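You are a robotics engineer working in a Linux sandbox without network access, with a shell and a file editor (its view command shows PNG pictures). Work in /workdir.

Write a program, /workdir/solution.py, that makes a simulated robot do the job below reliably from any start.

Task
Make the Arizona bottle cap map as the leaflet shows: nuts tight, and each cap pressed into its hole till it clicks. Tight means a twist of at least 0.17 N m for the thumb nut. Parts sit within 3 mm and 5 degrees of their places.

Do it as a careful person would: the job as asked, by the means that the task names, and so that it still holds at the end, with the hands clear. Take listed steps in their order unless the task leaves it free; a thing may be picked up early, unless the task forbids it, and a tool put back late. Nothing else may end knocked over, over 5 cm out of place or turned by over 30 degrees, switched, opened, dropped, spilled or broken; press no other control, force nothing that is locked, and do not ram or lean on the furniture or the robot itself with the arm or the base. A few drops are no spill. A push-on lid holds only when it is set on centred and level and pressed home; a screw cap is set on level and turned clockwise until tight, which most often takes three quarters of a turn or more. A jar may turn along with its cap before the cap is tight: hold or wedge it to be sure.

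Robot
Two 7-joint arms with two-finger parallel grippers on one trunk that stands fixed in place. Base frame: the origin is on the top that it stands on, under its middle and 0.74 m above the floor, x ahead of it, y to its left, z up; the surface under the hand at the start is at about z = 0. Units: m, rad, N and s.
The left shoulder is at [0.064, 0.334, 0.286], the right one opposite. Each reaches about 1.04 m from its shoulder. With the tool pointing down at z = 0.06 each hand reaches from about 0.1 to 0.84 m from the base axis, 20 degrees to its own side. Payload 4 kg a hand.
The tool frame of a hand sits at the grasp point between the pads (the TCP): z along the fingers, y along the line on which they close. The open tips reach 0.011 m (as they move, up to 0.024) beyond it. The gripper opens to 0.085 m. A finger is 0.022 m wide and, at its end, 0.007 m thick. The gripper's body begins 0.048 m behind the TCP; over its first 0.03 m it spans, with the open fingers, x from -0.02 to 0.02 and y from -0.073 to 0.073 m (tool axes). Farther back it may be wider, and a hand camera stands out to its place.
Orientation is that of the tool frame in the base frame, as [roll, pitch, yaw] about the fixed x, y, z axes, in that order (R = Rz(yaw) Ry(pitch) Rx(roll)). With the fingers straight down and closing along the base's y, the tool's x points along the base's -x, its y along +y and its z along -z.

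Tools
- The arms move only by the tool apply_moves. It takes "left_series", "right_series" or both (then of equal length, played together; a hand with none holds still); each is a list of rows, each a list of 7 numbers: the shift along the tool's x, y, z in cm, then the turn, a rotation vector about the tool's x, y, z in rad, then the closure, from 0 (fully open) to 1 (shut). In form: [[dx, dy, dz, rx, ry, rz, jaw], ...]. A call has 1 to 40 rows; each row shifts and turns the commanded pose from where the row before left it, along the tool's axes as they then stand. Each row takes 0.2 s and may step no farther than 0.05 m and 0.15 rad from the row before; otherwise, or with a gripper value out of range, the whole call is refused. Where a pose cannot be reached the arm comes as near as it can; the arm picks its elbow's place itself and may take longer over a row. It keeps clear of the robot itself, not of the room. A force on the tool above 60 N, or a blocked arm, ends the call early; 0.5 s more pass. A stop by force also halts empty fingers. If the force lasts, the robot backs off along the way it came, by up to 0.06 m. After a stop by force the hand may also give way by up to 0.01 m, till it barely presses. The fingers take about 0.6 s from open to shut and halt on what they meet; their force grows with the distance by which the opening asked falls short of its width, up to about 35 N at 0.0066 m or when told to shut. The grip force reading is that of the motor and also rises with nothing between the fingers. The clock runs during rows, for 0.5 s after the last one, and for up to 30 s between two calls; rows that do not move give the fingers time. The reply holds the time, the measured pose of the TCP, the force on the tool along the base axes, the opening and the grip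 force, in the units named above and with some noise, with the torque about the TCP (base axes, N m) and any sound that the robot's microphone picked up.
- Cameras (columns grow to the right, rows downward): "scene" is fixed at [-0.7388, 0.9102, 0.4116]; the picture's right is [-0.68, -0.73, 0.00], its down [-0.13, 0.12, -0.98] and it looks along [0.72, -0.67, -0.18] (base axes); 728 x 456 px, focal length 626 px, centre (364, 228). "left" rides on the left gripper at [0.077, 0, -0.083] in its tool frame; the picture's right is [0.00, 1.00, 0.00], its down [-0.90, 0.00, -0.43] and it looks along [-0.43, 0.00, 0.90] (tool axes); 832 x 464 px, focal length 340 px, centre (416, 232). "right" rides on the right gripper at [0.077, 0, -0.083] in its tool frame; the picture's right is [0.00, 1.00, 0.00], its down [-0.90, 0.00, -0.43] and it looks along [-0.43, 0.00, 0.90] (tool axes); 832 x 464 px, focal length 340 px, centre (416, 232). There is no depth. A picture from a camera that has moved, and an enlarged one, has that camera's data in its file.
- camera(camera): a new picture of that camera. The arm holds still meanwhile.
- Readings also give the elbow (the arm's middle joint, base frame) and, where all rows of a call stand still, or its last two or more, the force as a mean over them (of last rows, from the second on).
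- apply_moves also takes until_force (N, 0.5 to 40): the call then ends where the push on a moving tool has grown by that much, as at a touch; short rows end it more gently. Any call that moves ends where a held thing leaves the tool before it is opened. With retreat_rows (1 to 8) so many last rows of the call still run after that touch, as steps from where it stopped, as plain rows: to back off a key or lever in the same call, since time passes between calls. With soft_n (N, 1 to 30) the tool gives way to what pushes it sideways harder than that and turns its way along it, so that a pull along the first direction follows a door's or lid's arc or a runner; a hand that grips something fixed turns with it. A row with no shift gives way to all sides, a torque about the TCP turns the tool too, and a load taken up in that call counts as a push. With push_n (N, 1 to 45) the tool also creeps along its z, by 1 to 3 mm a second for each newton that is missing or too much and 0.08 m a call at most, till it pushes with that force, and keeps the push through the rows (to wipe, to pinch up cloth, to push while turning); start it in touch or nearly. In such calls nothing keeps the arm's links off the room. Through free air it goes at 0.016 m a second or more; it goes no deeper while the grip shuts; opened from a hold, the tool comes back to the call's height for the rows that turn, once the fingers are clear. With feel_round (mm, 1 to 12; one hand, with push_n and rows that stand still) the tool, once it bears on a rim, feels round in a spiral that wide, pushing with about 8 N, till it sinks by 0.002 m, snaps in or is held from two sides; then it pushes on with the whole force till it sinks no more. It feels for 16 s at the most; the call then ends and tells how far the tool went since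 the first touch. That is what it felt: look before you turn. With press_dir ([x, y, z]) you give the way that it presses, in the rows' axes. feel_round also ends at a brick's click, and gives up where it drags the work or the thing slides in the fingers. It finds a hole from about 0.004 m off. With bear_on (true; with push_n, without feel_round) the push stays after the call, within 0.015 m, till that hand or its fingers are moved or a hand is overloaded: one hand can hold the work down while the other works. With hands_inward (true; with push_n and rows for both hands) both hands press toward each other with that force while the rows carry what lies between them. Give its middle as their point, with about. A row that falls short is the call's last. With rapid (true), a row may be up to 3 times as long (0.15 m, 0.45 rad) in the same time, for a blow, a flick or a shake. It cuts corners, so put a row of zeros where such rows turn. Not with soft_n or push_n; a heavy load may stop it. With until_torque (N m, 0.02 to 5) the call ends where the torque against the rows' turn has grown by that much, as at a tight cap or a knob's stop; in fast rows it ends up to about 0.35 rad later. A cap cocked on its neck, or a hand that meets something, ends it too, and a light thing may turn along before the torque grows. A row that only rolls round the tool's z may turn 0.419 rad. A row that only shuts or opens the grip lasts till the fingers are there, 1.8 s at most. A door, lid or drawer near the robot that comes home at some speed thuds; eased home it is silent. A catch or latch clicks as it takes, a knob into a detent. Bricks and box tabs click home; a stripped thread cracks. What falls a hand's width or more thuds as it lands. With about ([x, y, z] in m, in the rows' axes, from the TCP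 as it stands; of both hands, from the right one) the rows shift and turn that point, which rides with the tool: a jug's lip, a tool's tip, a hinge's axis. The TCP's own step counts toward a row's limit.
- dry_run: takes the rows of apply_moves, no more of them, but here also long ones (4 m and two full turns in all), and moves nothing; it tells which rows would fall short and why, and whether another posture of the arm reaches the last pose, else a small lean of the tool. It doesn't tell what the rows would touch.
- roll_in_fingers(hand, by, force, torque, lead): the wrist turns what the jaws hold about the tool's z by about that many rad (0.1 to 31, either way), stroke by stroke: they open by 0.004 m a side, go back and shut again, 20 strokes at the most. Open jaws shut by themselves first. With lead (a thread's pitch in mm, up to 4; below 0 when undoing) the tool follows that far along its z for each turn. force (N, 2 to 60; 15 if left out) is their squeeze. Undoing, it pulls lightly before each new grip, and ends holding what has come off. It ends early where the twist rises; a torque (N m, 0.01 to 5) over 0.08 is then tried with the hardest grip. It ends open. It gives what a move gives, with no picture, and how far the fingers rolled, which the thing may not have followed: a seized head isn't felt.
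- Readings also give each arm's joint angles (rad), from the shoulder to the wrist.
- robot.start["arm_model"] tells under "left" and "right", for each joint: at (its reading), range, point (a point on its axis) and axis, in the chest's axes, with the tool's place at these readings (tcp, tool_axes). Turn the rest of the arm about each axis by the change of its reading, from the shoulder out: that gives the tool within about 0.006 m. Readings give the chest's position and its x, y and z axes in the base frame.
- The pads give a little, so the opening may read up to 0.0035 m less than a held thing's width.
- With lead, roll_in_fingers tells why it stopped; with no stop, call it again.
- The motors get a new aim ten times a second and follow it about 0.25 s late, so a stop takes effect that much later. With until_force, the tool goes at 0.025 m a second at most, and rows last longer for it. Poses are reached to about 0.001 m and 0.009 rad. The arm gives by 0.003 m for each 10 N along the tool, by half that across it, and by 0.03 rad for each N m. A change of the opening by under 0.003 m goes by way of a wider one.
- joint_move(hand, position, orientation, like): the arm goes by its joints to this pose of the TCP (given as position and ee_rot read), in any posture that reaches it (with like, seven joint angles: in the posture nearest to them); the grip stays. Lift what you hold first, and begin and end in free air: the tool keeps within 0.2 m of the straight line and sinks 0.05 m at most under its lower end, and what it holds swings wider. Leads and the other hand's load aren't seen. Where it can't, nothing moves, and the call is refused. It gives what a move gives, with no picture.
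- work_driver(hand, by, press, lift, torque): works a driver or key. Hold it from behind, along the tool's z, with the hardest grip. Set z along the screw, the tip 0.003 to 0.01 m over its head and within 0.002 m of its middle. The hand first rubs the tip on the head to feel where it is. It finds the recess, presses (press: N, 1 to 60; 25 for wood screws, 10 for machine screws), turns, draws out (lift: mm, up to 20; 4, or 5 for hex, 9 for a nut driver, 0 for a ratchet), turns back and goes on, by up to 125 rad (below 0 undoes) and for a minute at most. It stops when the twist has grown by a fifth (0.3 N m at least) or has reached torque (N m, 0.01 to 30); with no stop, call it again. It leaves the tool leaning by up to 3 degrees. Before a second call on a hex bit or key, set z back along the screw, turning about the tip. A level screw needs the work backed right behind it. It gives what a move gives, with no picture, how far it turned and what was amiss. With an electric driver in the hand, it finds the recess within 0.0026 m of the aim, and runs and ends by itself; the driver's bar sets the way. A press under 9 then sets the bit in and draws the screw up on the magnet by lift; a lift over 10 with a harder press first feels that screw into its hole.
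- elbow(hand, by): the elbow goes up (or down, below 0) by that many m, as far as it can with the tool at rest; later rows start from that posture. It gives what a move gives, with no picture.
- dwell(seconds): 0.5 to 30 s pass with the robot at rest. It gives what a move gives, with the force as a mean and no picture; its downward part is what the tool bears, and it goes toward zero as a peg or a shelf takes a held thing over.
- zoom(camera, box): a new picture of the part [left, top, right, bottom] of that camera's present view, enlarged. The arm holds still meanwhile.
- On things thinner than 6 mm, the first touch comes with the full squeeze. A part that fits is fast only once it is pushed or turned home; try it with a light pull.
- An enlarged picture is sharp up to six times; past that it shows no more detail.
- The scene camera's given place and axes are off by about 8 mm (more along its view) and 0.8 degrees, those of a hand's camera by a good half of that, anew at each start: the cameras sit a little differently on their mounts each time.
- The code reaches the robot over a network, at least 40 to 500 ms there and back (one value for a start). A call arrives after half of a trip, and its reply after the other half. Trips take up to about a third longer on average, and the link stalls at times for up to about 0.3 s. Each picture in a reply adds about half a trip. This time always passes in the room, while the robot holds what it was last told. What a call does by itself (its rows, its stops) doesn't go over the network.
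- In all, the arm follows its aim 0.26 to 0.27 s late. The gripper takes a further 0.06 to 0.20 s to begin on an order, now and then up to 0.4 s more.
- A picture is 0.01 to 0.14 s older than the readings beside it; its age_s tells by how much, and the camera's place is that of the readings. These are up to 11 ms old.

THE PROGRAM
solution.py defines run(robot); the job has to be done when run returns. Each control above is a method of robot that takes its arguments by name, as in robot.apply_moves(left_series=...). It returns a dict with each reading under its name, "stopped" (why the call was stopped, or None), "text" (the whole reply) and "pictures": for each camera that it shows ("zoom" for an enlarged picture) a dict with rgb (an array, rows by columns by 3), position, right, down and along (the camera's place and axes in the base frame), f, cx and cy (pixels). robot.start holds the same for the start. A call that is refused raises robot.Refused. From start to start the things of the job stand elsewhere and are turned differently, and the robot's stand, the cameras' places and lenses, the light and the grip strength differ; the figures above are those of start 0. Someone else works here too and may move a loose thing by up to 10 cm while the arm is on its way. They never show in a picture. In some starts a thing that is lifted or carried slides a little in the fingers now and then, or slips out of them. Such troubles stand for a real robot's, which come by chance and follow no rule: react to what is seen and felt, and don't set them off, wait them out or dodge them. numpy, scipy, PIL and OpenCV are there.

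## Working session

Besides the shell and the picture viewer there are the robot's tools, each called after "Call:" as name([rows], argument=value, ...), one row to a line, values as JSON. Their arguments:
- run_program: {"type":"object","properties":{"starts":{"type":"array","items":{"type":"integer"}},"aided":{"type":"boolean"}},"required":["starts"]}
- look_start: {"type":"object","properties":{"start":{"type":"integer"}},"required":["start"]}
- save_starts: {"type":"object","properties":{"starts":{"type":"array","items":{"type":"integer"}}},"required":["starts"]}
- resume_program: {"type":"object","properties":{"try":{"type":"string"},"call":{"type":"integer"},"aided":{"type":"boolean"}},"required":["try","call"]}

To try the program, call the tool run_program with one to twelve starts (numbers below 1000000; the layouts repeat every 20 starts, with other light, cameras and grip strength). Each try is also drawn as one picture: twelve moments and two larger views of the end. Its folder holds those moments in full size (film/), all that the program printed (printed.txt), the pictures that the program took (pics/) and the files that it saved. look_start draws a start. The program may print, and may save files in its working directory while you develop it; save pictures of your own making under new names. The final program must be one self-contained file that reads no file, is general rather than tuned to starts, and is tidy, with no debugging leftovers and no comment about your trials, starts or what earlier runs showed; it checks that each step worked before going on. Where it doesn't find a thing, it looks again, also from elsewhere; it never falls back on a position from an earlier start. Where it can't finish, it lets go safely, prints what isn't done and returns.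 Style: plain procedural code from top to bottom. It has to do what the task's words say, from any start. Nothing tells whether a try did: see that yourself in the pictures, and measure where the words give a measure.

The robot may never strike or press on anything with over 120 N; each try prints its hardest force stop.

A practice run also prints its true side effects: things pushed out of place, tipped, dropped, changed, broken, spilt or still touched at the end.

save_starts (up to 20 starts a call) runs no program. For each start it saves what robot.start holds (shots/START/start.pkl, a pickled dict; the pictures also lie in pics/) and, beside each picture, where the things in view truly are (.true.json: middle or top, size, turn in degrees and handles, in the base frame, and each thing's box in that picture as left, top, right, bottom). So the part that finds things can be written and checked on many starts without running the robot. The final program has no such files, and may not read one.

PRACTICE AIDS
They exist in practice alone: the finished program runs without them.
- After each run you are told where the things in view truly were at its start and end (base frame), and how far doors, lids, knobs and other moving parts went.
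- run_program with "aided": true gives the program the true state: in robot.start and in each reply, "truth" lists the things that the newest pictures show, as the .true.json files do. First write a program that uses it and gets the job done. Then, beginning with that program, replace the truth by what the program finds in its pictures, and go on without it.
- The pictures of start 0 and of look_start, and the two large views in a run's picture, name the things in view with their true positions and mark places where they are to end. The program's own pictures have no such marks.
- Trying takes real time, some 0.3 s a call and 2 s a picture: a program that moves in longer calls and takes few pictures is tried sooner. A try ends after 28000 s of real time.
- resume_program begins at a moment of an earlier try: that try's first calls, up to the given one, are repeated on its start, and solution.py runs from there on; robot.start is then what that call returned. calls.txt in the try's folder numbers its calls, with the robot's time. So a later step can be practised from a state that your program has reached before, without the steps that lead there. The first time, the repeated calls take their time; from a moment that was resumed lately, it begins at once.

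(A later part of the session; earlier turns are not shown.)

View /workdir/v/a.png

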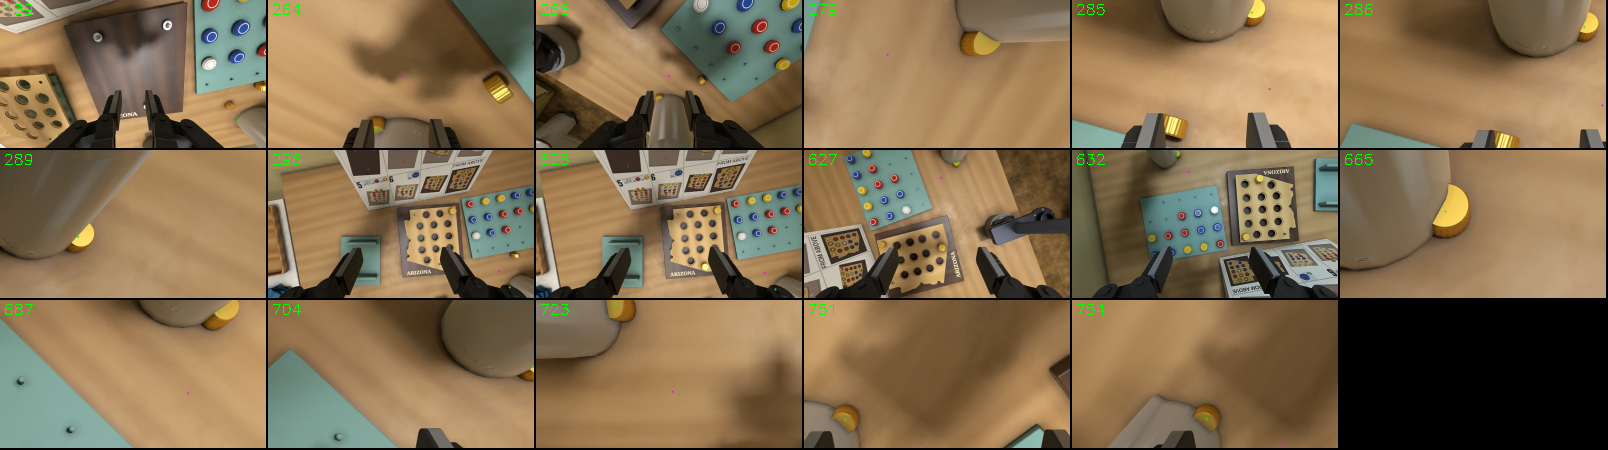

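```bash
cd /workdir && wc -l src/*.py && cat mk.sh && cat src/b_kin.py
```

```text
   118 src/a_head.py
   226 src/b_kin.py
   170 src/c_move.py
   136 src/d_cam.py
    98 src/e_edges.py
    98 src/e_fit.py
    64 src/f_calib.py
    44 src/g_room.py
   245 src/h_parts.py
   163 src/i_boards.py
   139 src/j_stock.py
   251 src/k_plan.py
   235 src/l_hold.py
   250 src/m_steps.py
    20 src/y_begin.py
    57 src/z_main.py
  2314 total
#!/bin/bash
cd /workdir; cat src/[a-y]_*.py "${@:-src/z_main.py}" > solution.py; python3 -m py_compile solution.py
# ---------------------------------------------------------------- geometry

def unit(v):
    return v / np.maximum(np.linalg.norm(v, axis=-1, keepdims=True), 1e-12)


def wrap(angle):
    return (angle + np.pi) % (2 * np.pi) - np.pi


def heading(angle):
    angle = np.asarray(angle, float)
    return np.stack([np.cos(angle), np.sin(angle), np.zeros_like(angle)], -1)


def turned(points, angle):
    c, s = np.cos(angle), np.sin(angle)
    return np.asarray(points) @ np.array([[c, s], [-s, c]])


def placed(pose, points, z=None):
    """Points of a flat thing with pose (x, y, yaw), in the base frame."""
    flat = turned(points, pose[2]) + pose[:2]
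    return flat if z is None else np.concatenate([flat, np.full(flat.shape[:-1] + (1,), z)], -1)


def tool_axes(side, lean=0.0):
    """Fingers down with the camera toward azimuth side, leaned about the closing line."""
    side, lean = np.broadcast_arrays(np.asarray(side, float), np.asarray(lean, float))
    out = heading(side)
    c, s = np.cos(lean)[..., None], np.sin(lean)[..., None]
    return np.stack([c * out + s * UP, heading(side - np.pi / 2), s * out - c * UP], -1)


def side_of(tool):
    return np.arctan2(tool[1, 0], tool[0, 0])


def lean_of(tool):
    return np.arcsin(tool[..., 2, 0])


def tip_reach(opening):
    """How far the finger tips stand beyond the TCP."""
    return float(np.interp(opening, [0, 0.017, 0.026, 0.034, 0.051, 0.068, 0.085],
                           [0.0241, 0.0243, 0.0239, 0.0232, 0.0208, 0.0168, 0.0108]))


# ---------------------------------------------------------------- arm model

def forward(hand, joints):
    """Joint points, joint axes, TCP and tool axes for an array of postures."""
    model = world["robot"].start["arm_model"][hand]
    joints = np.atleast_2d(joints)
    turn = np.tile(np.eye(3), (len(joints), 1, 1))
    shift = np.tile(np.array(world["robot"].start["chest position"], float), (len(joints), 1))
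    points, axes = [], []
    for i in range(7):
        point, axis = np.array(model["point"][i]), unit(np.array(model["axis"][i]))
        points.append(turn @ point + shift)
        axes.append(turn @ axis)
        step = Rotation.from_rotvec(np.outer(joints[:, i] - model["at"][i], axis)).as_matrix()
        turn = turn @ step
        shift = points[-1] - turn @ point
    tool = Rotation.from_matrix(np.array(model["tool_axes"]).T).as_matrix()
    return np.stack(points, 1), np.stack(axes, 1), turn @ np.array(model["tcp"]) + shift, turn @ tool


def postures(hand, tcp, tool, swing):
    """Elbow-up postures for tool poses, with the third joint at swing, and how well each suits the arm."""
    points, axes, _, _ = forward(hand, np.zeros(7))
    reach = tcp - WRIST_LENGTH * tool[:, :, 2] - points[0, 1]
    ahead = np.cross(axes[0, 1], UP)
    joints = np.tile([0.0, 0.5, 0.0, 1.7, 0.0, 0.9, 0.0], (len(tcp), 1))
    joints[:, 0] = np.sign(axes[0, 0, 2]) * wrap(np.arctan2(reach[:, 1], reach[:, 0]) - np.arctan2(ahead[1], ahead[0]))
    joints[:, 2] = swing
    _, axes, _, now = forward(hand, joints)
    roll = np.arctan2((tool[:, :, 0] * now[:, :, 1]).sum(1), (tool[:, :, 0] * now[:, :, 0]).sum(1))
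    joints[:, 6] = roll * np.sign((axes[:, 6] * now[:, :, 2]).sum(1))
    free = [0, 1, 3, 4, 5, 6]
    for _ in range(22):
        points, axes, at, now = forward(hand, joints)
        error = np.hstack([tcp - at, 0.25 * Rotation.from_matrix(tool @ now.transpose(0, 2, 1)).as_rotvec()])
        slope = np.concatenate([np.cross(axes, at[:, None] - points), 0.25 * axes], 2)[:, free]
        step = np.linalg.solve(slope @ slope.transpose(0, 2, 1) + 1e-4 * np.eye(6), slope @ error[..., None])[..., 0]
        joints[:, free] += step / np.maximum(1, np.abs(step).max(1, keepdims=True) / 0.4)
    joints = wrap(joints)
    limits = np.array(world["robot"].start["arm_model"][hand]["range"])
    spare = np.minimum(joints - limits[:, 0], limits[:, 1] - joints) - [0.1, 0.1, 0.1, 0.05, 0.15, 0.08, 0.15]
    good = (np.linalg.norm(error, axis=1) < 0.001) & (spare.min(1) > 0) & (joints[:, 3] > 0.35)
    awkward = (np.maximum(0, 0.25 - spare).sum(1) * 2 + 2 * np.maximum(0, 0.5 - np.abs(joints[:, 5]))
               + np.maximum(0, 0.8 - joints[:, 3]) + 0.4 * np.abs(joints[:, 2]) + 0.15 * np.abs(joints[:, 4]))
    return joints, np.where(good, awkward, np.inf)


def hand_balls(opening):
    """Balls (x, y, z, radius) in the tool frame that cover the hand above its finger pads."""
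    balls = [(0, 0, z, 0.040) for z in (-0.115, -0.15, -0.19, -0.23)]
    balls += [(0, 0, -0.07, 0.028), (-0.036, 0, -0.092, 0.024), (-0.036, 0, -0.112, 0.024),
              (0.082, 0, -0.100, 0.022), (0.05, 0, -0.118, 0.012)]
    balls += [(0.058, y, -0.152, 0.024) for y in (-0.028, 0, 0.028)]
    knuckle = tip_reach(opening) - 0.048
    for sign in (-1, 1):
        balls += [(0, sign * (opening / 2 + 0.014), knuckle, 0.019),
                  (0, sign * (0.034 + opening / 4), knuckle - 0.024, 0.020),
                  (0, sign * (0.046 + opening / 8), knuckle - 0.048, 0.020)]
    return np.array(balls, float)


def finger_balls(opening):
    """Balls in the tool frame that cover the two fingers."""
    tip = tip_reach(opening)
    rows = [(0.0035, 0.0035, 0.0036), (0.006, 0.013, 0.006), (0.007, 0.026, 0.008)]
    return np.array([(x * (0.011 - radius), sign * (opening / 2 + out), tip - back, radius)
                     for sign in (-1, 1) for out, back, radius in rows for x in (-1, 0, 1)])


def carried(balls, tcp, tool):
    """Centres of tool-frame balls for an array of tool poses."""
    return tcp[:, None] + balls[:, :3] @ tool.transpose(0, 2, 1)


def arm_balls(hand, joints):
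    """Centres and radii of balls over the links from the upper arm to the wrist, with the tool pose."""
    points, _, tcp, tool = forward(hand, joints)
    shoulder, elbow, wrist = points[:, 1], points[:, 3], points[:, 5]
    centres = [shoulder + t * (elbow - shoulder) for t in (0.2, 0.4, 0.6, 0.8, 1)]
    centres += [elbow + t * (wrist - elbow) for t in (0.25, 0.5, 0.75, 1)] + [wrist + 0.045 * tool[:, :, 2]]
    radii = [0.062, 0.056, 0.056, 0.062, 0.072, 0.06, 0.05, 0.05, 0.058, 0.05]
    return np.stack(centres, 1), np.array(radii), tcp, tool


# ---------------------------------------------------------------- clearance

def from_segment(points, a, b):
    a, b = np.array(a, float), np.array(b, float)
    t = np.clip((points - a) @ (b - a) / ((b - a) @ (b - a)), 0, 1)
    return np.linalg.norm(points - a - t[..., None] * (b - a), axis=-1)


def outside(*gaps):
    gaps = np.stack(np.broadcast_arrays(*gaps))
    return np.linalg.norm(np.maximum(gaps, 0), axis=0) + np.minimum(gaps.max(0), 0)


def from_outline(points, corners):
    """Distance of flat points from a polygon, below zero inside it."""
    gaps, inside = np.inf, False
    for (x, y), (dx, dy) in zip(corners, np.roll(corners, -1, 0) - corners):
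        u, v = points[..., 0] - x, points[..., 1] - y
        t = np.clip((u * dx + v * dy) / (dx * dx + dy * dy), 0, 1)
        gaps = np.minimum(gaps, (u - t * dx) ** 2 + (v - t * dy) ** 2)
        inside = inside ^ (((v > 0) != (v > dy)) & ((u * dy < v * dx) == (dy > 0)))
    return np.where(inside, -1, 1) * np.sqrt(gaps)


def from_block(points, pose, corners, top):
    return outside(from_outline(turned(points[..., :2] - pose[:2], -pose[2]), corners), points[..., 2] - top)


def from_post(points, at, radius, top):
    return outside(np.linalg.norm(points[..., :2] - at[:2], axis=-1) - radius, points[..., 2] - top)


def from_room(points):
    """Distance from the walls with their shelf and window, the leaflet and the robot's mast."""
    x, y, z = points[..., 0], points[..., 1], points[..., 2]
    back, side = world["back wall"] - x, y - world["side wall"]
    foot, half = world["leaflet"]
    local = turned(points[..., :2] - foot[:2], -foot[2])
    face = (z * LEAFLET_LEAN - local[..., 0] * LEAFLET_HEIGHT) / np.hypot(LEAFLET_LEAN, LEAFLET_HEIGHT)
    wedge = np.maximum.reduce([face, z - LEAFLET_HEIGHT, local[..., 0] - LEAFLET_DEPTH])
    return np.minimum.reduce([
        back, side, outside(back - 0.225, 0.79 - z), outside(side - 0.069, x - world["sill end"], 0.48 - z, z - 0.6),
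        outside(side - 0.025, x - world["sill end"], 0.48 - z),
        outside(wedge, np.abs(local[..., 1]) - half),
        from_segment(points, (-0.012, 0, 0.1), (-0.19, 0, 0.8)) - 0.024,
        outside(np.abs(x + 0.025) - 0.1, np.abs(y) - 0.035, z - 0.125),
        from_post(points, np.zeros(2), 0.05, 0.08)])


def from_kit(points, but=None):
    """Distance from the table and what lies on it, leaving out one part."""
    gaps = [points[..., 2]]
    gaps += [from_block(points, *block) for block in world["blocks"].values()]
    gaps += [from_post(points, *post) for posts in world["posts"].values() for post in posts]
    for part in world["loose"]:
        if part is not but:
            radius, height = SIZE[part["kind"]]
            lying = np.sqrt(max(0, 1 - part["axis"][2] ** 2))
            top = part["centre"][2] + radius * lying + height / 2 * abs(part["axis"][2])
            gaps.append(from_post(points, part["centre"], radius + 0.003 * lying, top))
    return np.minimum.reduce(gaps)


def clearance(hand, joints, opening, other_joints):
    """For each posture, the least gap between the arm, fingers aside, and everything else."""
    links, link_radii, tcp, tool = arm_balls(hand, joints)
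    balls = hand_balls(opening)
    centres = np.concatenate([links, carried(balls, tcp, tool)], 1)
    radii = np.concatenate([link_radii, balls[:, 3]])
    gaps = from_room(centres)
    gaps[:, len(link_radii):] = np.minimum(gaps[:, len(link_radii):], from_kit(centres[:, len(link_radii):]) + 0.006)
    theirs, their_radii, their_tcp, their_tool = arm_balls(other_hand(hand), other_joints)
    their_hand = their_tcp[0] - np.outer([0.0, 0.08, 0.15, 0.22], their_tool[0, :, 2])
    for centre, radius in zip([*theirs[0], *their_hand], [*their_radii, 0.06, 0.1, 0.085, 0.045]):
        gaps = np.minimum(gaps, np.linalg.norm(centres - centre, axis=-1) - radius - 0.01)
    for name in HANDS:
        base = world["bases"][name]
        column = np.minimum(from_post(centres, base, 0.05, 0.28),
                            np.linalg.norm(centres - [*base, 0.285], axis=-1) - 0.075)
        first = 7 if name == hand else 0
        gaps[:, first:] = np.minimum(gaps, column)[:, first:]
    gaps = (gaps - radii).min(1)
    for posture in world["blocked"][hand]:
        theirs, _, their_tcp, _ = arm_balls(hand, posture)
        apart = np.maximum(np.linalg.norm(links - theirs, axis=-1).max(1), np.linalg.norm(tcp - their_tcp, axis=-1))
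        gaps = np.minimum(gaps, 0.3 * apart - 0.01)
    return gaps


def finger_clearance(tcp, tool, balls, but=None):
    centres = carried(balls, tcp, tool)
    return (np.minimum(from_room(centres), from_kit(centres, but)) - balls[:, 3]).min(1)
```

```bash
cd /workdir && cat src/a_head.py src/c_move.py src/y_begin.py src/z_main.py
```

```text
"""Assemble the Arizona bottle cap map: spacers, cutout, thumb nuts, then the caps."""
from collections import Counter
from contextlib import suppress

import cv2
import numpy as np
from scipy.optimize import least_squares, linear_sum_assignment
from scipy.spatial.transform import Rotation

HANDS = ("right", "left")
UP = np.array([0.0, 0.0, 1.0])

# The hand.
FULL_OPEN = 0.085
LENS = np.array([0.077, 0.0, -0.083])
LENS_TILT = 0.445
LENS_AXES = np.array([[0, 1, 0], [-np.cos(LENS_TILT), 0, -np.sin(LENS_TILT)], [-np.sin(LENS_TILT), 0, np.cos(LENS_TILT)]])
WRIST_LENGTH = 0.31
REST = {"right": np.array([-0.1, -0.48, 0.0, 1.42, 0.0, 1.71, 1.57]),
        "left": np.array([-0.25, -0.6, 0.0, 1.45, 0.0, 1.8, 1.57])}
OVERVIEW = (("left", (0.33, 0.24, 0.43), 200), ("left", (0.40, 0.10, 0.45), -10), ("left", (0.22, -0.10, 0.43), -110),
            ("right", (0.43, -0.24, 0.43), 10), ("right", (0.34, -0.22, 0.43), 170))

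# The kit. Places on the map are (east, north) from the middle of the cutout.
SIZE = {"spacer": (0.009, 0.012), "nut": (0.0125, 0.015), "cap": (0.0155, 0.0063)}
RING_RADIUS = 0.0093
RING_EDGES = (0.00875, 0.0099)
PROFILES = {"spacer": ((3.8, -6), (8.5, -6), (9, -5.5), (9, 5.5), (8.5, 6), (3.8, 6)),
            "nut": ((3.5, -7.5), (11.5, -7.5), (12.4, -6.5), (12.4, 6.5), (11.5, 7.5)),
            "cap": ((15.5, -3.1), (13.4, 2.3), (12.6, 3.1), (9.9, 3.1), (8.75, 3.1))}
CAP_INSIDE = (0.0126, 0.0023)
SQUARE = np.array([(-1, -1), (1, -1), (1, 1), (-1, 1)])
PLAQUE_CORNERS = SQUARE * [0.125, 0.140]
PLAQUE_TOP = 0.020
STUD_TOP = 0.047
TRAY_CORNERS = SQUARE * [0.123, 0.150]
TRAY_TOP = 0.010
TRAY_COLOUR = np.array([0.775, 1.0, 0.95])
TRAY_PLACES = np.array([(0.064 * row - 0.096, 0.062 * column - 0.124) for row in range(4) for column in range(5)])
PEG_TOP = 0.0181
PEG_RADIUS = 0.012
CAP_TOP_ON_PEG = 0.0243
CUTOUT_BOUNDS = SQUARE * [0.101, 0.120]
CUTOUT_THICKNESS = 0.006
CUTOUT_BALANCE = np.array([0.0075, 0.0044])
CUTOUT_TOP_ON_REST = 0.044
MAP_TOP = PLAQUE_TOP + SIZE["spacer"][1] + CUTOUT_THICKNESS
STUDS = np.array([(-56.1, 101.0), (82.8, 101.0), (21.9, -96.0)]) / 1000
HOLES = np.array([(-13.05, 96.6), (39.8, 96.7), (-40.05, 55.8), (13.4, 55.85), (66.8, 55.85),
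                  (-40.0, 8.95), (13.4, 9.0), (66.85, 9.05), (-40.1, -35.9), (13.35, -35.9),
                  (66.85, -35.9), (-24.1, -75.9), (69.0, -86.0)]) / 1000
HOLE_RIMS = ((0.0165, 0.0), (0.0134, -0.0019))
MAP_ON_PLAQUE = np.array([-0.0015, 0.0056])
HOLE_COLOURS = ("yellow", "yellow", "red", "yellow", "red", "red", "white", "red",
                "blue", "blue", "blue", "blue", "blue")
OUTLINE = np.array([(-74.5, 120), (101, 120), (101, -120), (30.2, -120), (-101, -71), (-98.2, -61.2),
                    (-91, -59.7), (-89.1, -52), (-97.1, -47), (-98.1, -33.2), (-91.1, -24), (-88.1, -4.1),
                    (-78.4, 5.1), (-86.9, 13.9), (-95.1, 30.5), (-94.2, 38.7), (-97, 56.9), (-98.9, 81.2),
                    (-86.9, 82.8), (-80.9, 78.4), (-74.5, 86)]) / 1000
LETTERING = ((-0.11, -0.13), (-0.012, -0.114))
SEAT_HEIGHT = {"spacer": 0.026, "nut": 0.0455, "cap": 0.039}
THREAD_PITCH = 0.001
TONES = {"nut": (0.85, 0.2), "white": (0.03, 0.02), "red": (0.2, 1.25), "yellow": (1.9, 0.18), "blue": (-0.6, -0.42)}
AREA = ((0.0, -0.6), (0.7, 0.7))
LEAFLET_HALF = 0.213
LEAFLET_HEIGHT = 0.265
LEAFLET_LEAN = 0.155
LEAFLET_DEPTH = 0.195

# How the parts are handled.
HOVER = 0.06
SEAT_HOVER = {"spacer": 0.06, "nut": 0.045, "cap": 0.03}
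SIDES = np.arange(24) * np.pi / 12
LEANS = np.radians([0, -8, 8, -15, 15, -22, 22, -30, 30, -40, 40, 50, 60])
TIPS_ABOVE_FOOT = {"spacer": 0.0025, "nut": 0.0045}
SKIRT_LEAN = 0.41
SKIRT_SQUEEZE = 0.0238
RIM_SQUEEZE = 0.027
CAP_RELEASE = 0.0345
FACE_ROLL = 0.7
NUDGES = np.array([(0, 0), (0, 0.0015), (0, 0.003), (0.004, 0), (-0.004, 0)])
DRAW_REACH = 0.032
DRAG_PUSH = 4
RELAY_COST = 3.0
SURE_SCORE = {"spacer": 0.37, "nut": 0.39, "cap": 0.34}
LEAN_RANGE = np.radians([-48, 58])
WIPE_HEIGHT = 0.0098
WIPE_LENGTH = 0.024
WIPE_TILTS = (0.7, 2.05)
HOLE_PAIRS = ((5, 6), (6, 7), (3, 6), (6, 9), (2, 3), (3, 4), (8, 9), (9, 10), (2, 5), (5, 8), (4, 7), (7, 10))
NUT_GRIP_HEIGHT = MAP_TOP + 0.0285
NUT_WIDTH = 0.0246
RUNNING_SQUEEZE = 15
TIGHT = 0.18
STEP_TIME = 1500
CUTOUT = ("cutout", 0)
STEPS = ([("spacer", place) for place in range(3)] + [CUTOUT] + [("nut", place) for place in range(3)]
         + [(name, place) for place, name in enumerate(HOLE_COLOURS)])

world = {}


class Trouble(Exception):
    """A step went wrong, and may be tried again."""


class Refusal(Trouble):
    """The robot would not carry out a call."""


class NoWay(Trouble):
    """No free way leads to a posture."""


class Hopeless(Trouble):
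    """Trying a step again would not help."""


# ---------------------------------------------------------------- moving

def other_hand(hand):
    return HANDS[1 - HANDS.index(hand)]


def reading(hand, name):
    return world["reply"][hand + "_" + name]


def joints_of(hand):
    return np.array(reading(hand, "joint angles"), float)


def pose_of(hand):
    return np.array(reading(hand, "position")), Rotation.from_euler("xyz", reading(hand, "ee_rot")).as_matrix()


def is_empty(hand):
    return reading(hand, "gripper_width") < world["asked opening"][hand] + 0.0012


def call(control, **arguments):
    """Use a control that moves, keep its readings, and notice a click or a part that slips out."""
    try:
        reply = world["reply"] = getattr(world["robot"], control)(**arguments)
    except world["robot"].Refused as refusal:
        raise Refusal(f"{control} was refused: {refusal}") from None
    world["clicked"] |= "snap" in reply["text"]
    held = world["held"]
    if held and (is_empty(held["hand"]) or "left the tool" in (reply["stopped"] or "")):
        world["held"] = None
        world["lost at"].append(pose_of(held["hand"])[0])
        raise Trouble(f"the {held['name']} slipped out of the {held['hand']} hand")
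    return reply


def play(hand, steps, **options):
    """Run rows of (shift in m, turn in rad), both in the tool's axes, at the present grip."""
    closure = float(np.clip(1 - world["asked opening"][hand] / FULL_OPEN, 0, 1))
    rows = [[*(100 * float(v) for v in step[:3]), *(float(v) for v in step[3:]), closure] for step in steps]
    return call("apply_moves", **{hand + "_series": rows}, **options)


def set_jaws(hand, opening):
    world["asked opening"][hand] = opening
    return play(hand, np.zeros((1, 6)))


def slide(hand, tcp, tool=None, step=0.03, **options):
    """Move the tool along a straight line."""
    at, axes = pose_of(hand)
    turn = np.zeros(3) if tool is None else Rotation.from_matrix(axes.T @ tool).as_rotvec()
    count = int(np.clip(np.ceil(max(np.linalg.norm(tcp - at) / step, np.linalg.norm(turn) / 0.12)), 1, 40))
    steps = []
    for _ in range(count):
        steps.append([*(axes.T @ (tcp - at) / count), *(turn / count)])
        axes = axes @ Rotation.from_rotvec(turn / count).as_matrix()
    return play(hand, steps, **options)


def lift(hand, height, step=0.02):
    return slide(hand, pose_of(hand)[0] + height * UP, step=step)


def settle(hand, tcp, tool):
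    """Slide to a pose, and correct what the arm leaves over."""
    for share in (1, 0.6, *[0.5] * 7):
        at, axes = pose_of(hand)
        turn = Rotation.from_matrix(axes.T @ tool).as_rotvec()
        if np.linalg.norm((at - tcp)[:2]) < 0.00055 and abs(at[2] - tcp[2]) < 0.0007 and np.linalg.norm(turn) < 0.009:
            return
        if slide(hand, at + share * (tcp - at), axes @ Rotation.from_rotvec(share * turn).as_matrix())["stopped"]:
            raise Trouble(f"the {hand} hand met something")


def way_is_free(hand, start, goal, margin):
    """Whether the joints can go straight from one posture to the other."""
    t = np.linspace(0, 1, 8 + int(16 * np.abs(goal - start).max()))[:, None]
    joints = start + t * (goal - start)
    _, _, tcp, tool = forward(hand, joints)
    opening = reading(hand, "gripper_width")
    load = world["held"]["balls"] if world["held"] and world["held"]["hand"] == hand else []
    gaps = np.minimum(clearance(hand, joints, opening, joints_of(other_hand(hand))),
                      finger_clearance(tcp, tool, np.vstack([finger_balls(opening), *load])))
    wanted = np.interp(t[:, 0], [0, 0.3, 0.7, 1], [min(gaps[0], margin), margin, margin, min(gaps[-1], margin)]) - 0.004
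    stray = from_segment(tcp, tcp[0], tcp[-1] + 1e-6).max()
    return (gaps >= wanted).all() and stray < 0.17 and tcp[:, 2].min() > min(tcp[0, 2], tcp[-1, 2]) - 0.035


def detours(hand, start, goal, spread):
    """Free postures around the straight way between two others, the nearest first, and last the start with its elbow upright."""
    random = world["random"]
    vias = start + np.clip(random.uniform(-0.3, 1.3, (300, 1)), 0, 1) * (goal - start)
    change = spread * random.uniform([-0.7, -0.7, -0.2, -0.7, 0, 0, 0], [0.7, 0.15, 0.2, 0.5, 0, 0, 0], (300, 7))
    change[:, 5] = -change[:, 1] - change[:, 3]
    vias += change * random.uniform(0.1, 1, (300, 1))
    vias[::2, 6] = random.choice([start[6], goal[6]], 150)
    limits = np.array(world["robot"].start["arm_model"][hand]["range"])
    vias = vias[((vias > limits[:, 0] + 0.05) & (vias < limits[:, 1] - 0.05)).all(1) & (vias[:, 3] > 0.35)]
    vias = vias[clearance(hand, vias, reading(hand, "gripper_width"), joints_of(other_hand(hand))) > 0.02]
    upright, awkward = postures(hand, forward(hand, start)[2], tool_axes([0.0]), 0.0)
    upright[:, 6] = start[6]
    order = np.argsort(np.linalg.norm(vias - start, axis=1) + np.linalg.norm(vias - goal, axis=1))
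    return [*vias[order], *upright[np.isfinite(awkward)]]


def route(hand, goal):
    """Postures that lead to the goal, by way of one or two others where the straight way is not free."""
    start = joints_of(hand)
    for margin, spread in ((0.018, 1), (0.013, 1.4), (0.007, 1.4)):
        if way_is_free(hand, start, goal, margin):
            return [goal]
        firsts, lasts = [], []
        for via in detours(hand, start, goal, spread):
            first, last = way_is_free(hand, start, via, margin), way_is_free(hand, via, goal, margin)
            if first and last:
                return [via, goal]
            firsts += [via] * int(first)
            lasts += [via] * int(last)
        for first in firsts[::max(1, len(firsts) // 15)]:
            for last in lasts[::max(1, len(lasts) // 15)]:
                if way_is_free(hand, first, last, margin):
                    return [first, last, goal]
    raise NoWay(f"no free way for the {hand} arm")


def move_joints(hand, posture):
    """Go straight to a posture by the joints, and tell why the arm did not get there, if it did not."""
    _, _, tcp, tool = forward(hand, posture)
    reply = call("joint_move", hand=hand, position=tcp[0].tolist(), like=posture.tolist(),
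                 orientation=Rotation.from_matrix(tool[0]).as_euler("xyz").tolist())
    return reply["stopped"] or ("it fell short" if np.linalg.norm(pose_of(hand)[0] - tcp[0]) > 0.02 else "")


def swing(hand, posture, splits=3):
    """Go to a posture; where the robot refuses, by way of the one halfway. A blocked arm goes back, and shuns that spot."""
    start = joints_of(hand)
    try:
        why = move_joints(hand, posture)
    except Refusal:
        if not splits:
            raise
        swing(hand, (start + posture) / 2, splits - 1)
        return swing(hand, posture, splits - 1)
    if "left the tool" in why:
        why = move_joints(hand, posture)
    if why:
        world["blocked"][hand].append(joints_of(hand))
        move_joints(hand, start)
        raise Trouble(f"the {hand} arm was stopped on its way: {why}")


def travel(hand, goal):
    """Go to a posture, clear of everything known."""
    for posture in route(hand, goal):
        swing(hand, posture)


def at_rest(hand):
    return np.abs(joints_of(hand) - REST[hand])[:6].max() < 0.1


def make_room(hand):
    """Take the other arm out of the way of this one."""
    other = other_hand(hand)
    if not at_rest(other):
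        travel(other, np.append(REST[other][:6], joints_of(other)[6]))


def begin(robot):
    """Start with cautious guesses for the room, until it has been seen."""
    world.clear()
    world.update({"robot": robot, "reply": robot.start, "random": np.random.default_rng(0),
                  "bases": {hand: np.array(robot.start["arm_model"][hand]["point"][0][:2]) for hand in HANDS},
                  "mount": {hand: np.zeros(6) for hand in HANDS}, "gains": {hand: np.ones(3) for hand in HANDS},
                  "asked opening": dict.fromkeys(HANDS, FULL_OPEN), "blocked": {hand: [] for hand in HANDS},
                  "blocks": {}, "posts": {"pegs": [], "map": []}, "loose": [], "fitted": [], "lost at": [],
                  "held": None, "clicked": False,
                  "back wall": 0.635, "side wall": -0.475, "sill end": 0.155,
                  "leaflet": (np.array([0.40, 0.05, 0.0]), 0.35)})


def rise():
    """Draw both hands up and back, clear of the work."""
    for hand in HANDS:
        x, y, z = pose_of(hand)[0]
        slide(hand, np.array([min(x, 0.42), max(y, -0.34), max(z, 0.35)]))


# ---------------------------------------------------------------- the job

def back_off(seat):
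    """After trouble: raise the hands from the work, and set down a part that is still held."""
    for hand in HANDS:
        if pose_of(hand)[0][2] < 0.1:
            if not world["held"] and not is_empty(hand):
                set_jaws(hand, min(reading(hand, "gripper_width") + 0.008, FULL_OPEN))
            lift(hand, 0.05)
    if world["held"] and world["held"]["name"] != "cutout":
        set_down(seat)


def attempt(label, step, *arguments, recover=None, tries=10):
    """Do a step; where it goes wrong, recover and try anew."""
    world["step began"] = world["reply"]["clock"]
    for count in range(tries):
        try:
            if count and recover:
                recover()
            return step(*arguments)
        except Hopeless:
            raise
        except Trouble as trouble:
            print(f"{label}: {trouble}")
    raise Trouble(f"{label} went wrong too often")


def assemble():
    """The leaflet's steps in their order. Within one, places near the tray come first, so that caps cross few open holes."""
    steps = {"spacer": fit_spacer, "cutout": fit_cutout_on_studs, "nut": fit_nut}
    for group in (("spacer",), ("cutout",), ("nut",), ("white", "red", "yellow"), ("blue",)):
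        for name, place in sorted((step for step in STEPS if step[0] in group), key=lambda step: seat_of(*step)[1]):
            attempt(f"{name} {place + 1}", steps.get(name, fit_cap), name, place,
                    recover=lambda: (back_off(seat_of(name, place)), locate_map()))


def withdraw():
    """Leave both hands empty and clear of the work."""
    back_off(np.array([0.33, 0.0, MAP_TOP]))
    for hand in HANDS:
        make_room(hand)


def run(robot):
    begin(robot)
    try:
        attempt("survey", survey, tries=3)
        assemble()
    except Trouble as trouble:
        print("Stopped:", trouble)
    try:
        attempt("withdrawing", withdraw, tries=3)
    except Trouble as trouble:
        print("Stopped:", trouble)
    left = [f"{name} {place + 1}" for name, place in STEPS if (name, place) not in world["fitted"]]
    print("Not done: " + ", ".join(left) if left else "The map is finished.")
```

```bash
cd /workdir && cat src/j_stock.py src/g_room.py; cat t33.py | head -80; ls; ls tries 2>/dev/null | tail -30
```

```text
# ---------------------------------------------------------------- taking stock

def missing():
    """The names of the parts that are neither fitted nor known to lie somewhere."""
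    wanted = Counter(name for name, place in STEPS if (name, place) not in world["fitted"] and name != "cutout")
    return list(wanted - Counter(part["name"] for part in world["loose"]))


def calibrate(hand, views):
    """Add close views of the caps from four sides to those of a hand, and fit its camera's mount to them."""
    pose, _, _ = world["blocks"]["tray"]
    target = np.array([pose[0] + 0.03, pose[1] + 0.04 * (hand == "left"), CAP_TOP_ON_PEG])
    for side, lean in ((0, 0), (90, LENS_TILT), (180, 0), (-90, 0)):
        sides = np.radians(side + np.arange(-30, 31, 15))
        if np.isfinite(plan_look(hand, target, 0.2, sides, [lean])[1]):
            views.append(snap(look_at(target, 0.2, [hand], sides=sides, leans=[lean])))
    if not fit_mount(hand, [view for view in views if view["hand"] == hand]):
        raise Trouble(f"the {hand} camera could not be calibrated")


def balance(hand, views):
    """Find the gains that undo the colour cast of a hand's camera, from how it shows the tray."""
    points = placed(world["blocks"]["tray"][0], level_grid(*(0.9 * TRAY_CORNERS[::2]), 0.01, 0)[..., :2], TRAY_TOP)
    colours = np.vstack([sample(view, points)[in_sight(view, points)] for view in views if view["hand"] == hand]) + 1
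    world["gains"][hand] = TRAY_COLOUR / np.median(colours / colours[:, 1:2], axis=0)


def usual_tone(views, cap):
    """The tone of a cap in the more colourful half of the pictures that show it."""
    tones = [tone_of(view, cap) for view in views if in_sight(view, cap["centre"] + 0.01 * heading(SIDES)).all()]
    return np.median(sorted(tones, key=np.linalg.norm)[len(tones) // 2:], axis=0)


def list_caps(views):
    """Note the tray's pegs and pins, and the caps on the pegs, sharing out among them the colours that the kit holds."""
    rings = np.vstack([rings_in(view) for view in views])
    pose, caps, pins = world["blocks"]["tray"][0], [], []
    for at in placed(pose, TRAY_PLACES, CAP_TOP_ON_PEG):
        near = rings[np.linalg.norm(rings - at, axis=1) < 0.012]
        if len(near) < 2:
            pins.append((at, 0.003, PEG_TOP))
        else:
            caps.append({"kind": "cap", "centre": np.median(near, axis=0) - SIZE["cap"][1] / 2 * UP, "axis": UP})
    misses = [[tone_miss(tone, name) for name in HOLE_COLOURS] for tone in (usual_tone(views, cap) for cap in caps)]
    pairs = zip(*linear_sum_assignment(np.reshape(misses, (len(caps), len(HOLE_COLOURS)))))
    world["loose"] = [dict(caps[i], name=HOLE_COLOURS[colour]) for i, colour in pairs]
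    world["posts"].update(pins=pins, pegs=[(cap["centre"], PEG_RADIUS, PEG_TOP) for cap in caps])


def is_open(points):
    """Whether a part could lie at points and be seen there."""
    gaps = [from_room(points)] + [from_post(points, base, 0.045, 0.3) for base in world["bases"].values()]
    return np.minimum.reduce(gaps) > 0


def standing_out(views, count):
    """Places that stand out from their surroundings and that nothing known explains, the plainest first."""
    grid, odd = odd_spots(views, *AREA)
    spots = grid[tuple(peaks(odd, 6, 0.06).T)]
    pose, _, _ = world["blocks"]["cutout"]
    clutter = spots[:, 1] > max(pose[1], world["map"][1]) + 0.18
    return spots[is_open(spots) & ~is_taken(spots, 0.018) & (from_holes(spots) > 0.018) & ~clutter][:count]


def make_out(view, near, spread, names, former=None):
    """The part that a picture shows near a point, or None. Where it is doubtful or not level, a picture from another side decides."""
    part = identify([view], near, spread, names, former)
    if not part or former and is_same(part, former):
        return part
    sure, way = part["score"] > SURE_SCORE[part["kind"]], view["at"] - part["centre"]
    choices = {"sides": np.arctan2(way[1], way[0]) + SIDES[4:-3], "leans": (0.0, 0.22)}
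    if sure and is_level(part) or not can_look(part["centre"], 0.2, **choices):
        return part if sure else None
    other = snap(look_at(part["centre"], 0.2, **choices), part["centre"], 0.08)
    part = identify([view, other], part["centre"], 0.018, names)
    return part if part and (part["score"] > SURE_SCORE[part["kind"]] - 0.06 or not is_level(part)) else None


def inspect(spots, spread):
    """Look closely at places for the missing parts, taking first those that are in sight."""
    spots = list(spots)
    while spots and missing():
        spot = spots.pop(next((i for i, spot in enumerate(spots[:10]) if watcher(spot)), 0))
        if spread < 0.02 and is_taken(spot, 0.014) or not (watcher(spot) or can_look(spot, 0.26)):
            continue
        with suppress(NoWay):
            part = make_out(close_up(spot, 2 * spread + 0.045), spot, spread, missing())
            world["loose"] += [part] if part else []


def sweep(middle, reach):
    """Places that cover the surfaces within reach of a point, the nearest first."""
    spots = level_grid(middle[:2] - 0.72, middle[:2] + 0.72, 0.06, 0).reshape(-1, 3)
    spots[:, 2] = support(spots) + 0.006
    away = np.linalg.norm(spots[:, :2] - middle[:2], axis=1)
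    inside = (spots[:, :2] > AREA[0]).all(1) & (spots[:, :2] < AREA[1]).all(1) & is_open(spots) & (away < reach)
    return spots[inside][np.argsort(away[inside])]


def find_missing(name):
    """Look for parts that have gone astray: close to where they went, then all over."""
    while world["lost at"]:
        spots = sweep(world["lost at"].pop(), 0.125)
        if missing() and len(spots):
            inspect(spots[:1], 0.045)
        if missing() and len(spots):
            inspect(standing_out([snap(look_at(spots[0], 0.3))], 8), 0.015)
            inspect(spots[1:], 0.045)
        if missing():
            inspect(standing_out(overview(), 25), 0.015)
    if not any(part["name"] == name for part in world["loose"]):
        inspect(standing_out(overview(), 25), 0.015)
        inspect(sweep(world["blocks"]["tray"][0], 0.65), 0.045)
    if not any(part["name"] == name for part in world["loose"]):
        raise Hopeless(f"no {name} part is to be seen")


def survey():
    """Find the room, the boards and the parts, and calibrate both cameras."""
    rise()
    views = overview()
    for hand in HANDS:
        fit_mount(hand, [view for view in views if view["hand"] == hand])
    find_room(views)
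    tray, _ = search_outline(views, polygon(TRAY_CORNERS, 0.003), TRAY_TOP, *AREA, np.radians(np.arange(-45, 45, 1.5)))
    cutout, _ = search_cutout(views, CUTOUT_TOP_ON_REST)
    world["blocks"].update(tray=(tray, TRAY_CORNERS, TRAY_TOP), rest=(cutout, CUTOUT_BOUNDS, CUTOUT_TOP_ON_REST - CUTOUT_THICKNESS))
    set_cutout(np.append(cutout[:2], CUTOUT_TOP_ON_REST), about_z(cutout[2]))
    set_map(search_map(views))
    for hand in HANDS:
        calibrate(hand, views)
    world["blocks"]["tray"] = (fit_board(views, tray_outline, tray, TRAY_TOP)[0], TRAY_CORNERS, TRAY_TOP)
    for hand in HANDS:
        balance(hand, views)
    list_caps(views)
    inspect(standing_out(views[:len(OVERVIEW)], 25), 0.015)
    locate_map()


# ---------------------------------------------------------------- the room

def step_score(views, lines, across, weights):
    """For each line of points, how plainly a weighted sum of the log colours rises across it."""
    total, count = 0, 0
    for view in views:
        near, far = (np.log(sample(view, lines + sign * across) + 15) @ weights for sign in (-1, 1))
        seen = in_sight(view, lines - across) & in_sight(view, lines + across)
        total, count = total + (np.tanh(far - near) * seen).sum(1), count + seen.sum(1)
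    return total / (count + 0.3 * lines.shape[1])


def find_leaflet(views):
    """The middle and the turn of the leaflet's foot, where its white paper begins."""
    paper = np.array([0, 0, 2.0])
    feet = level_grid((0.33, -0.2), (0.7, 0.35), (0.003, 0.025), 0).reshape(-1, 1, 3)
    along = np.linspace(-0.17, 0.17, 24)[:, None]
    yaws = np.radians(np.arange(-20, 21))
    score = np.array([step_score(views, feet + along * heading(yaw + np.pi / 2), 0.004 * heading(yaw), paper) for yaw in yaws])
    if score.max() < 0.3:
        raise Trouble("the leaflet is not in sight")
    turn, place = np.unravel_index(score.argmax(), score.shape)
    ahead, left = heading(yaws[turn]), heading(yaws[turn] + np.pi / 2)
    feet = feet[place] + np.arange(-0.2, 0.2, 0.002)[:, None, None] * left
    slope = np.linspace(0, 0.35, 24)[:, None] * (LEAFLET_LEAN * ahead + LEAFLET_HEIGHT * UP)
    score = sum(step_score(views, feet + sign * LEAFLET_HALF * left + slope, -sign * 0.004 * left, paper) for sign in (-1, 1))
    return np.array([*feet[score.argmax(), 0, :2], yaws[turn]])


def find_wall(views, lines, outward):
    """Of several lines, the one where the red of the table top most plainly ends."""
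    score = step_score(views, lines, 0.006 * outward, np.array([-8.0, 8.0, 0]))
    if score.max() < 0.2:
        raise Trouble("the edge of the table is not in sight")
    return lines[score.argmax(), 0] - 0.005 * outward


def find_room(views):
    foot = find_leaflet(views)
    side = find_wall(views, level_grid((0.1, -0.8), (0.6, -0.42), (0.015, 0.003), 0).transpose(1, 0, 2), heading(-np.pi / 2))[1]
    back = find_wall(views, level_grid((0.58, side + 0.03), (0.9, foot[1] - LEAFLET_HALF - 0.1), (0.003, 0.005), 0), heading(0))[0]
    world.update({"leaflet": (foot, LEAFLET_HALF + 0.002), "side wall": side, "back wall": back, "sill end": back - 0.58})


# replay identify / seen_on_seat of logged runs with the present code
from data import *
import re,sys,time
from multiprocessing import Pool
F=lambda s:np.array(s.split(),float)
def part(s):
    m=re.match(r'(\w+)\(\[([^]]*)\](?:\[([^]]*)\])? ([-\d.]+)\)',s.strip())
    return m and dict(name=m[1],kind=g['kind_of'](m[1]),centre=F(m[2]),axis=g['unit'](F(m[3])) if m[3] else g['UP'],score=float(m[4]))
def show(p): return p and '%s%s%s %.2f'%(p['name'],p['centre'],'' if p['axis'][2]==1 else p['axis'].round(2),p['score'])
def one(a):
    d,l=a;l,old=l.split(' -> ');old=part(old)
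    m=re.search(r'identify \[?V(\d+)\]? \[([^]]*)\] ([\d.]+) \[([^]]*)\](.*)',l)
    if m:
        n=int(m[1]);v=at(g,d,n);former=part(m[5]);mode='again' if former else 'inspect'
        if mode not in MODES: return
        new=g['identify']([v],F(m[2]),.006 if former else float(m[3]),m[4].split(','),former)
    else:
        if 'seen_on_seat' not in l: return
        m=re.search(r'seen_on_seat V(\d+) (\w+) (\d+)',l);n=int(m[1]);mode='seat'
        if m[2] in('nut','spacer') or mode not in MODES: return
        v=at(g,d,n);c=g['seat_of'](m[2],int(m[3]))
        new=g['identify']([v],c,.032,[m[2]],dict(name=m[2],kind='cap',centre=c+[0,0,.001],axis=g['UP']))
    same=(not old and not new) or bool(old and new and np.linalg.norm(old['centre']-new['centre'])<.002 and abs(old['axis']@new['axis'])>.99 and (old['name'] in('cap',new['name'])))
    T=[t for t in (meta(d)[n][4] or []) if np.linalg.norm(np.subtract(t['centre'],(new or old or dict(centre=9))['centre']))<.02]
    return mode,same,'%s %s %d old %s new %s T %s'%(mode,d,n,show(old),show(new),[(t['name'][:6],t['centre'],t['tilt']) for t in T][:1])
if __name__=='__main__':
    g=load_src();cv2.setNumThreads(1);MODES=sys.argv[1].split(',')
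    A=[(d.split('/')[-1],l.strip()) for d in sorted(glob.glob('runs/'+sys.argv[2])) for l in open(d+'/log.txt') if re.search('= (identify|seen_on_seat)',l)]
    R=[r for r in Pool(2).map(one,A,8) if r]
    for m,s,t in R:
        if not s: print(t)
    print({m:(sum(r[1] for r in R if r[0]==m),sum(r[0]==m for r in R)) for m in MODES})
__pycache__
an12.py
an13.py
cal1.py
cal2.py
camq.py
cases.pkl
data.py
dev.py
dev2.py
dev3.py
dev4.py
e1.py
e10.py
e11.py
e12.py
e12a.py
e13.py
e13a.py
e14.py
e15.py
e2.py
e3.py
e4.py
e5.py
e6.py
e7.py
e8.py
e8lib.py
e9.py
ed.py
endv.py
fake.py
gains.pkl
idchk.py
lg.sh
lib0.py
lv.sh
lv2.sh
lv3.sh
m1.py
m2.py
m3.py
m4.py
mk.sh
mont.py
mounts.pkl
o1.txt
o2.txt
old
pics
pv.py
py
runs
scenes.pkl
sh.py
shots
sim.py
solution.py
src
st5.py
start0
summ.py
t1.py
t10.py
t11.py
t12.py
t13.py
t14.py
t15.py
t16.py
t17.py
t18.py
t19.py
t2.py
t20.py
t21.py
t22.py
t23.py
t24.py
t25.py
t26.py
t27.py
t28.py
t29.py
t3.py
t30.py
t31.py
t32.py
t33.out
t33.py
t34.py
t35.py
t4.py
t5.py
t6.py
t7.py
t8.py
t9.py
tr.py
und.py
v
vis0.py
x5L.npy
```

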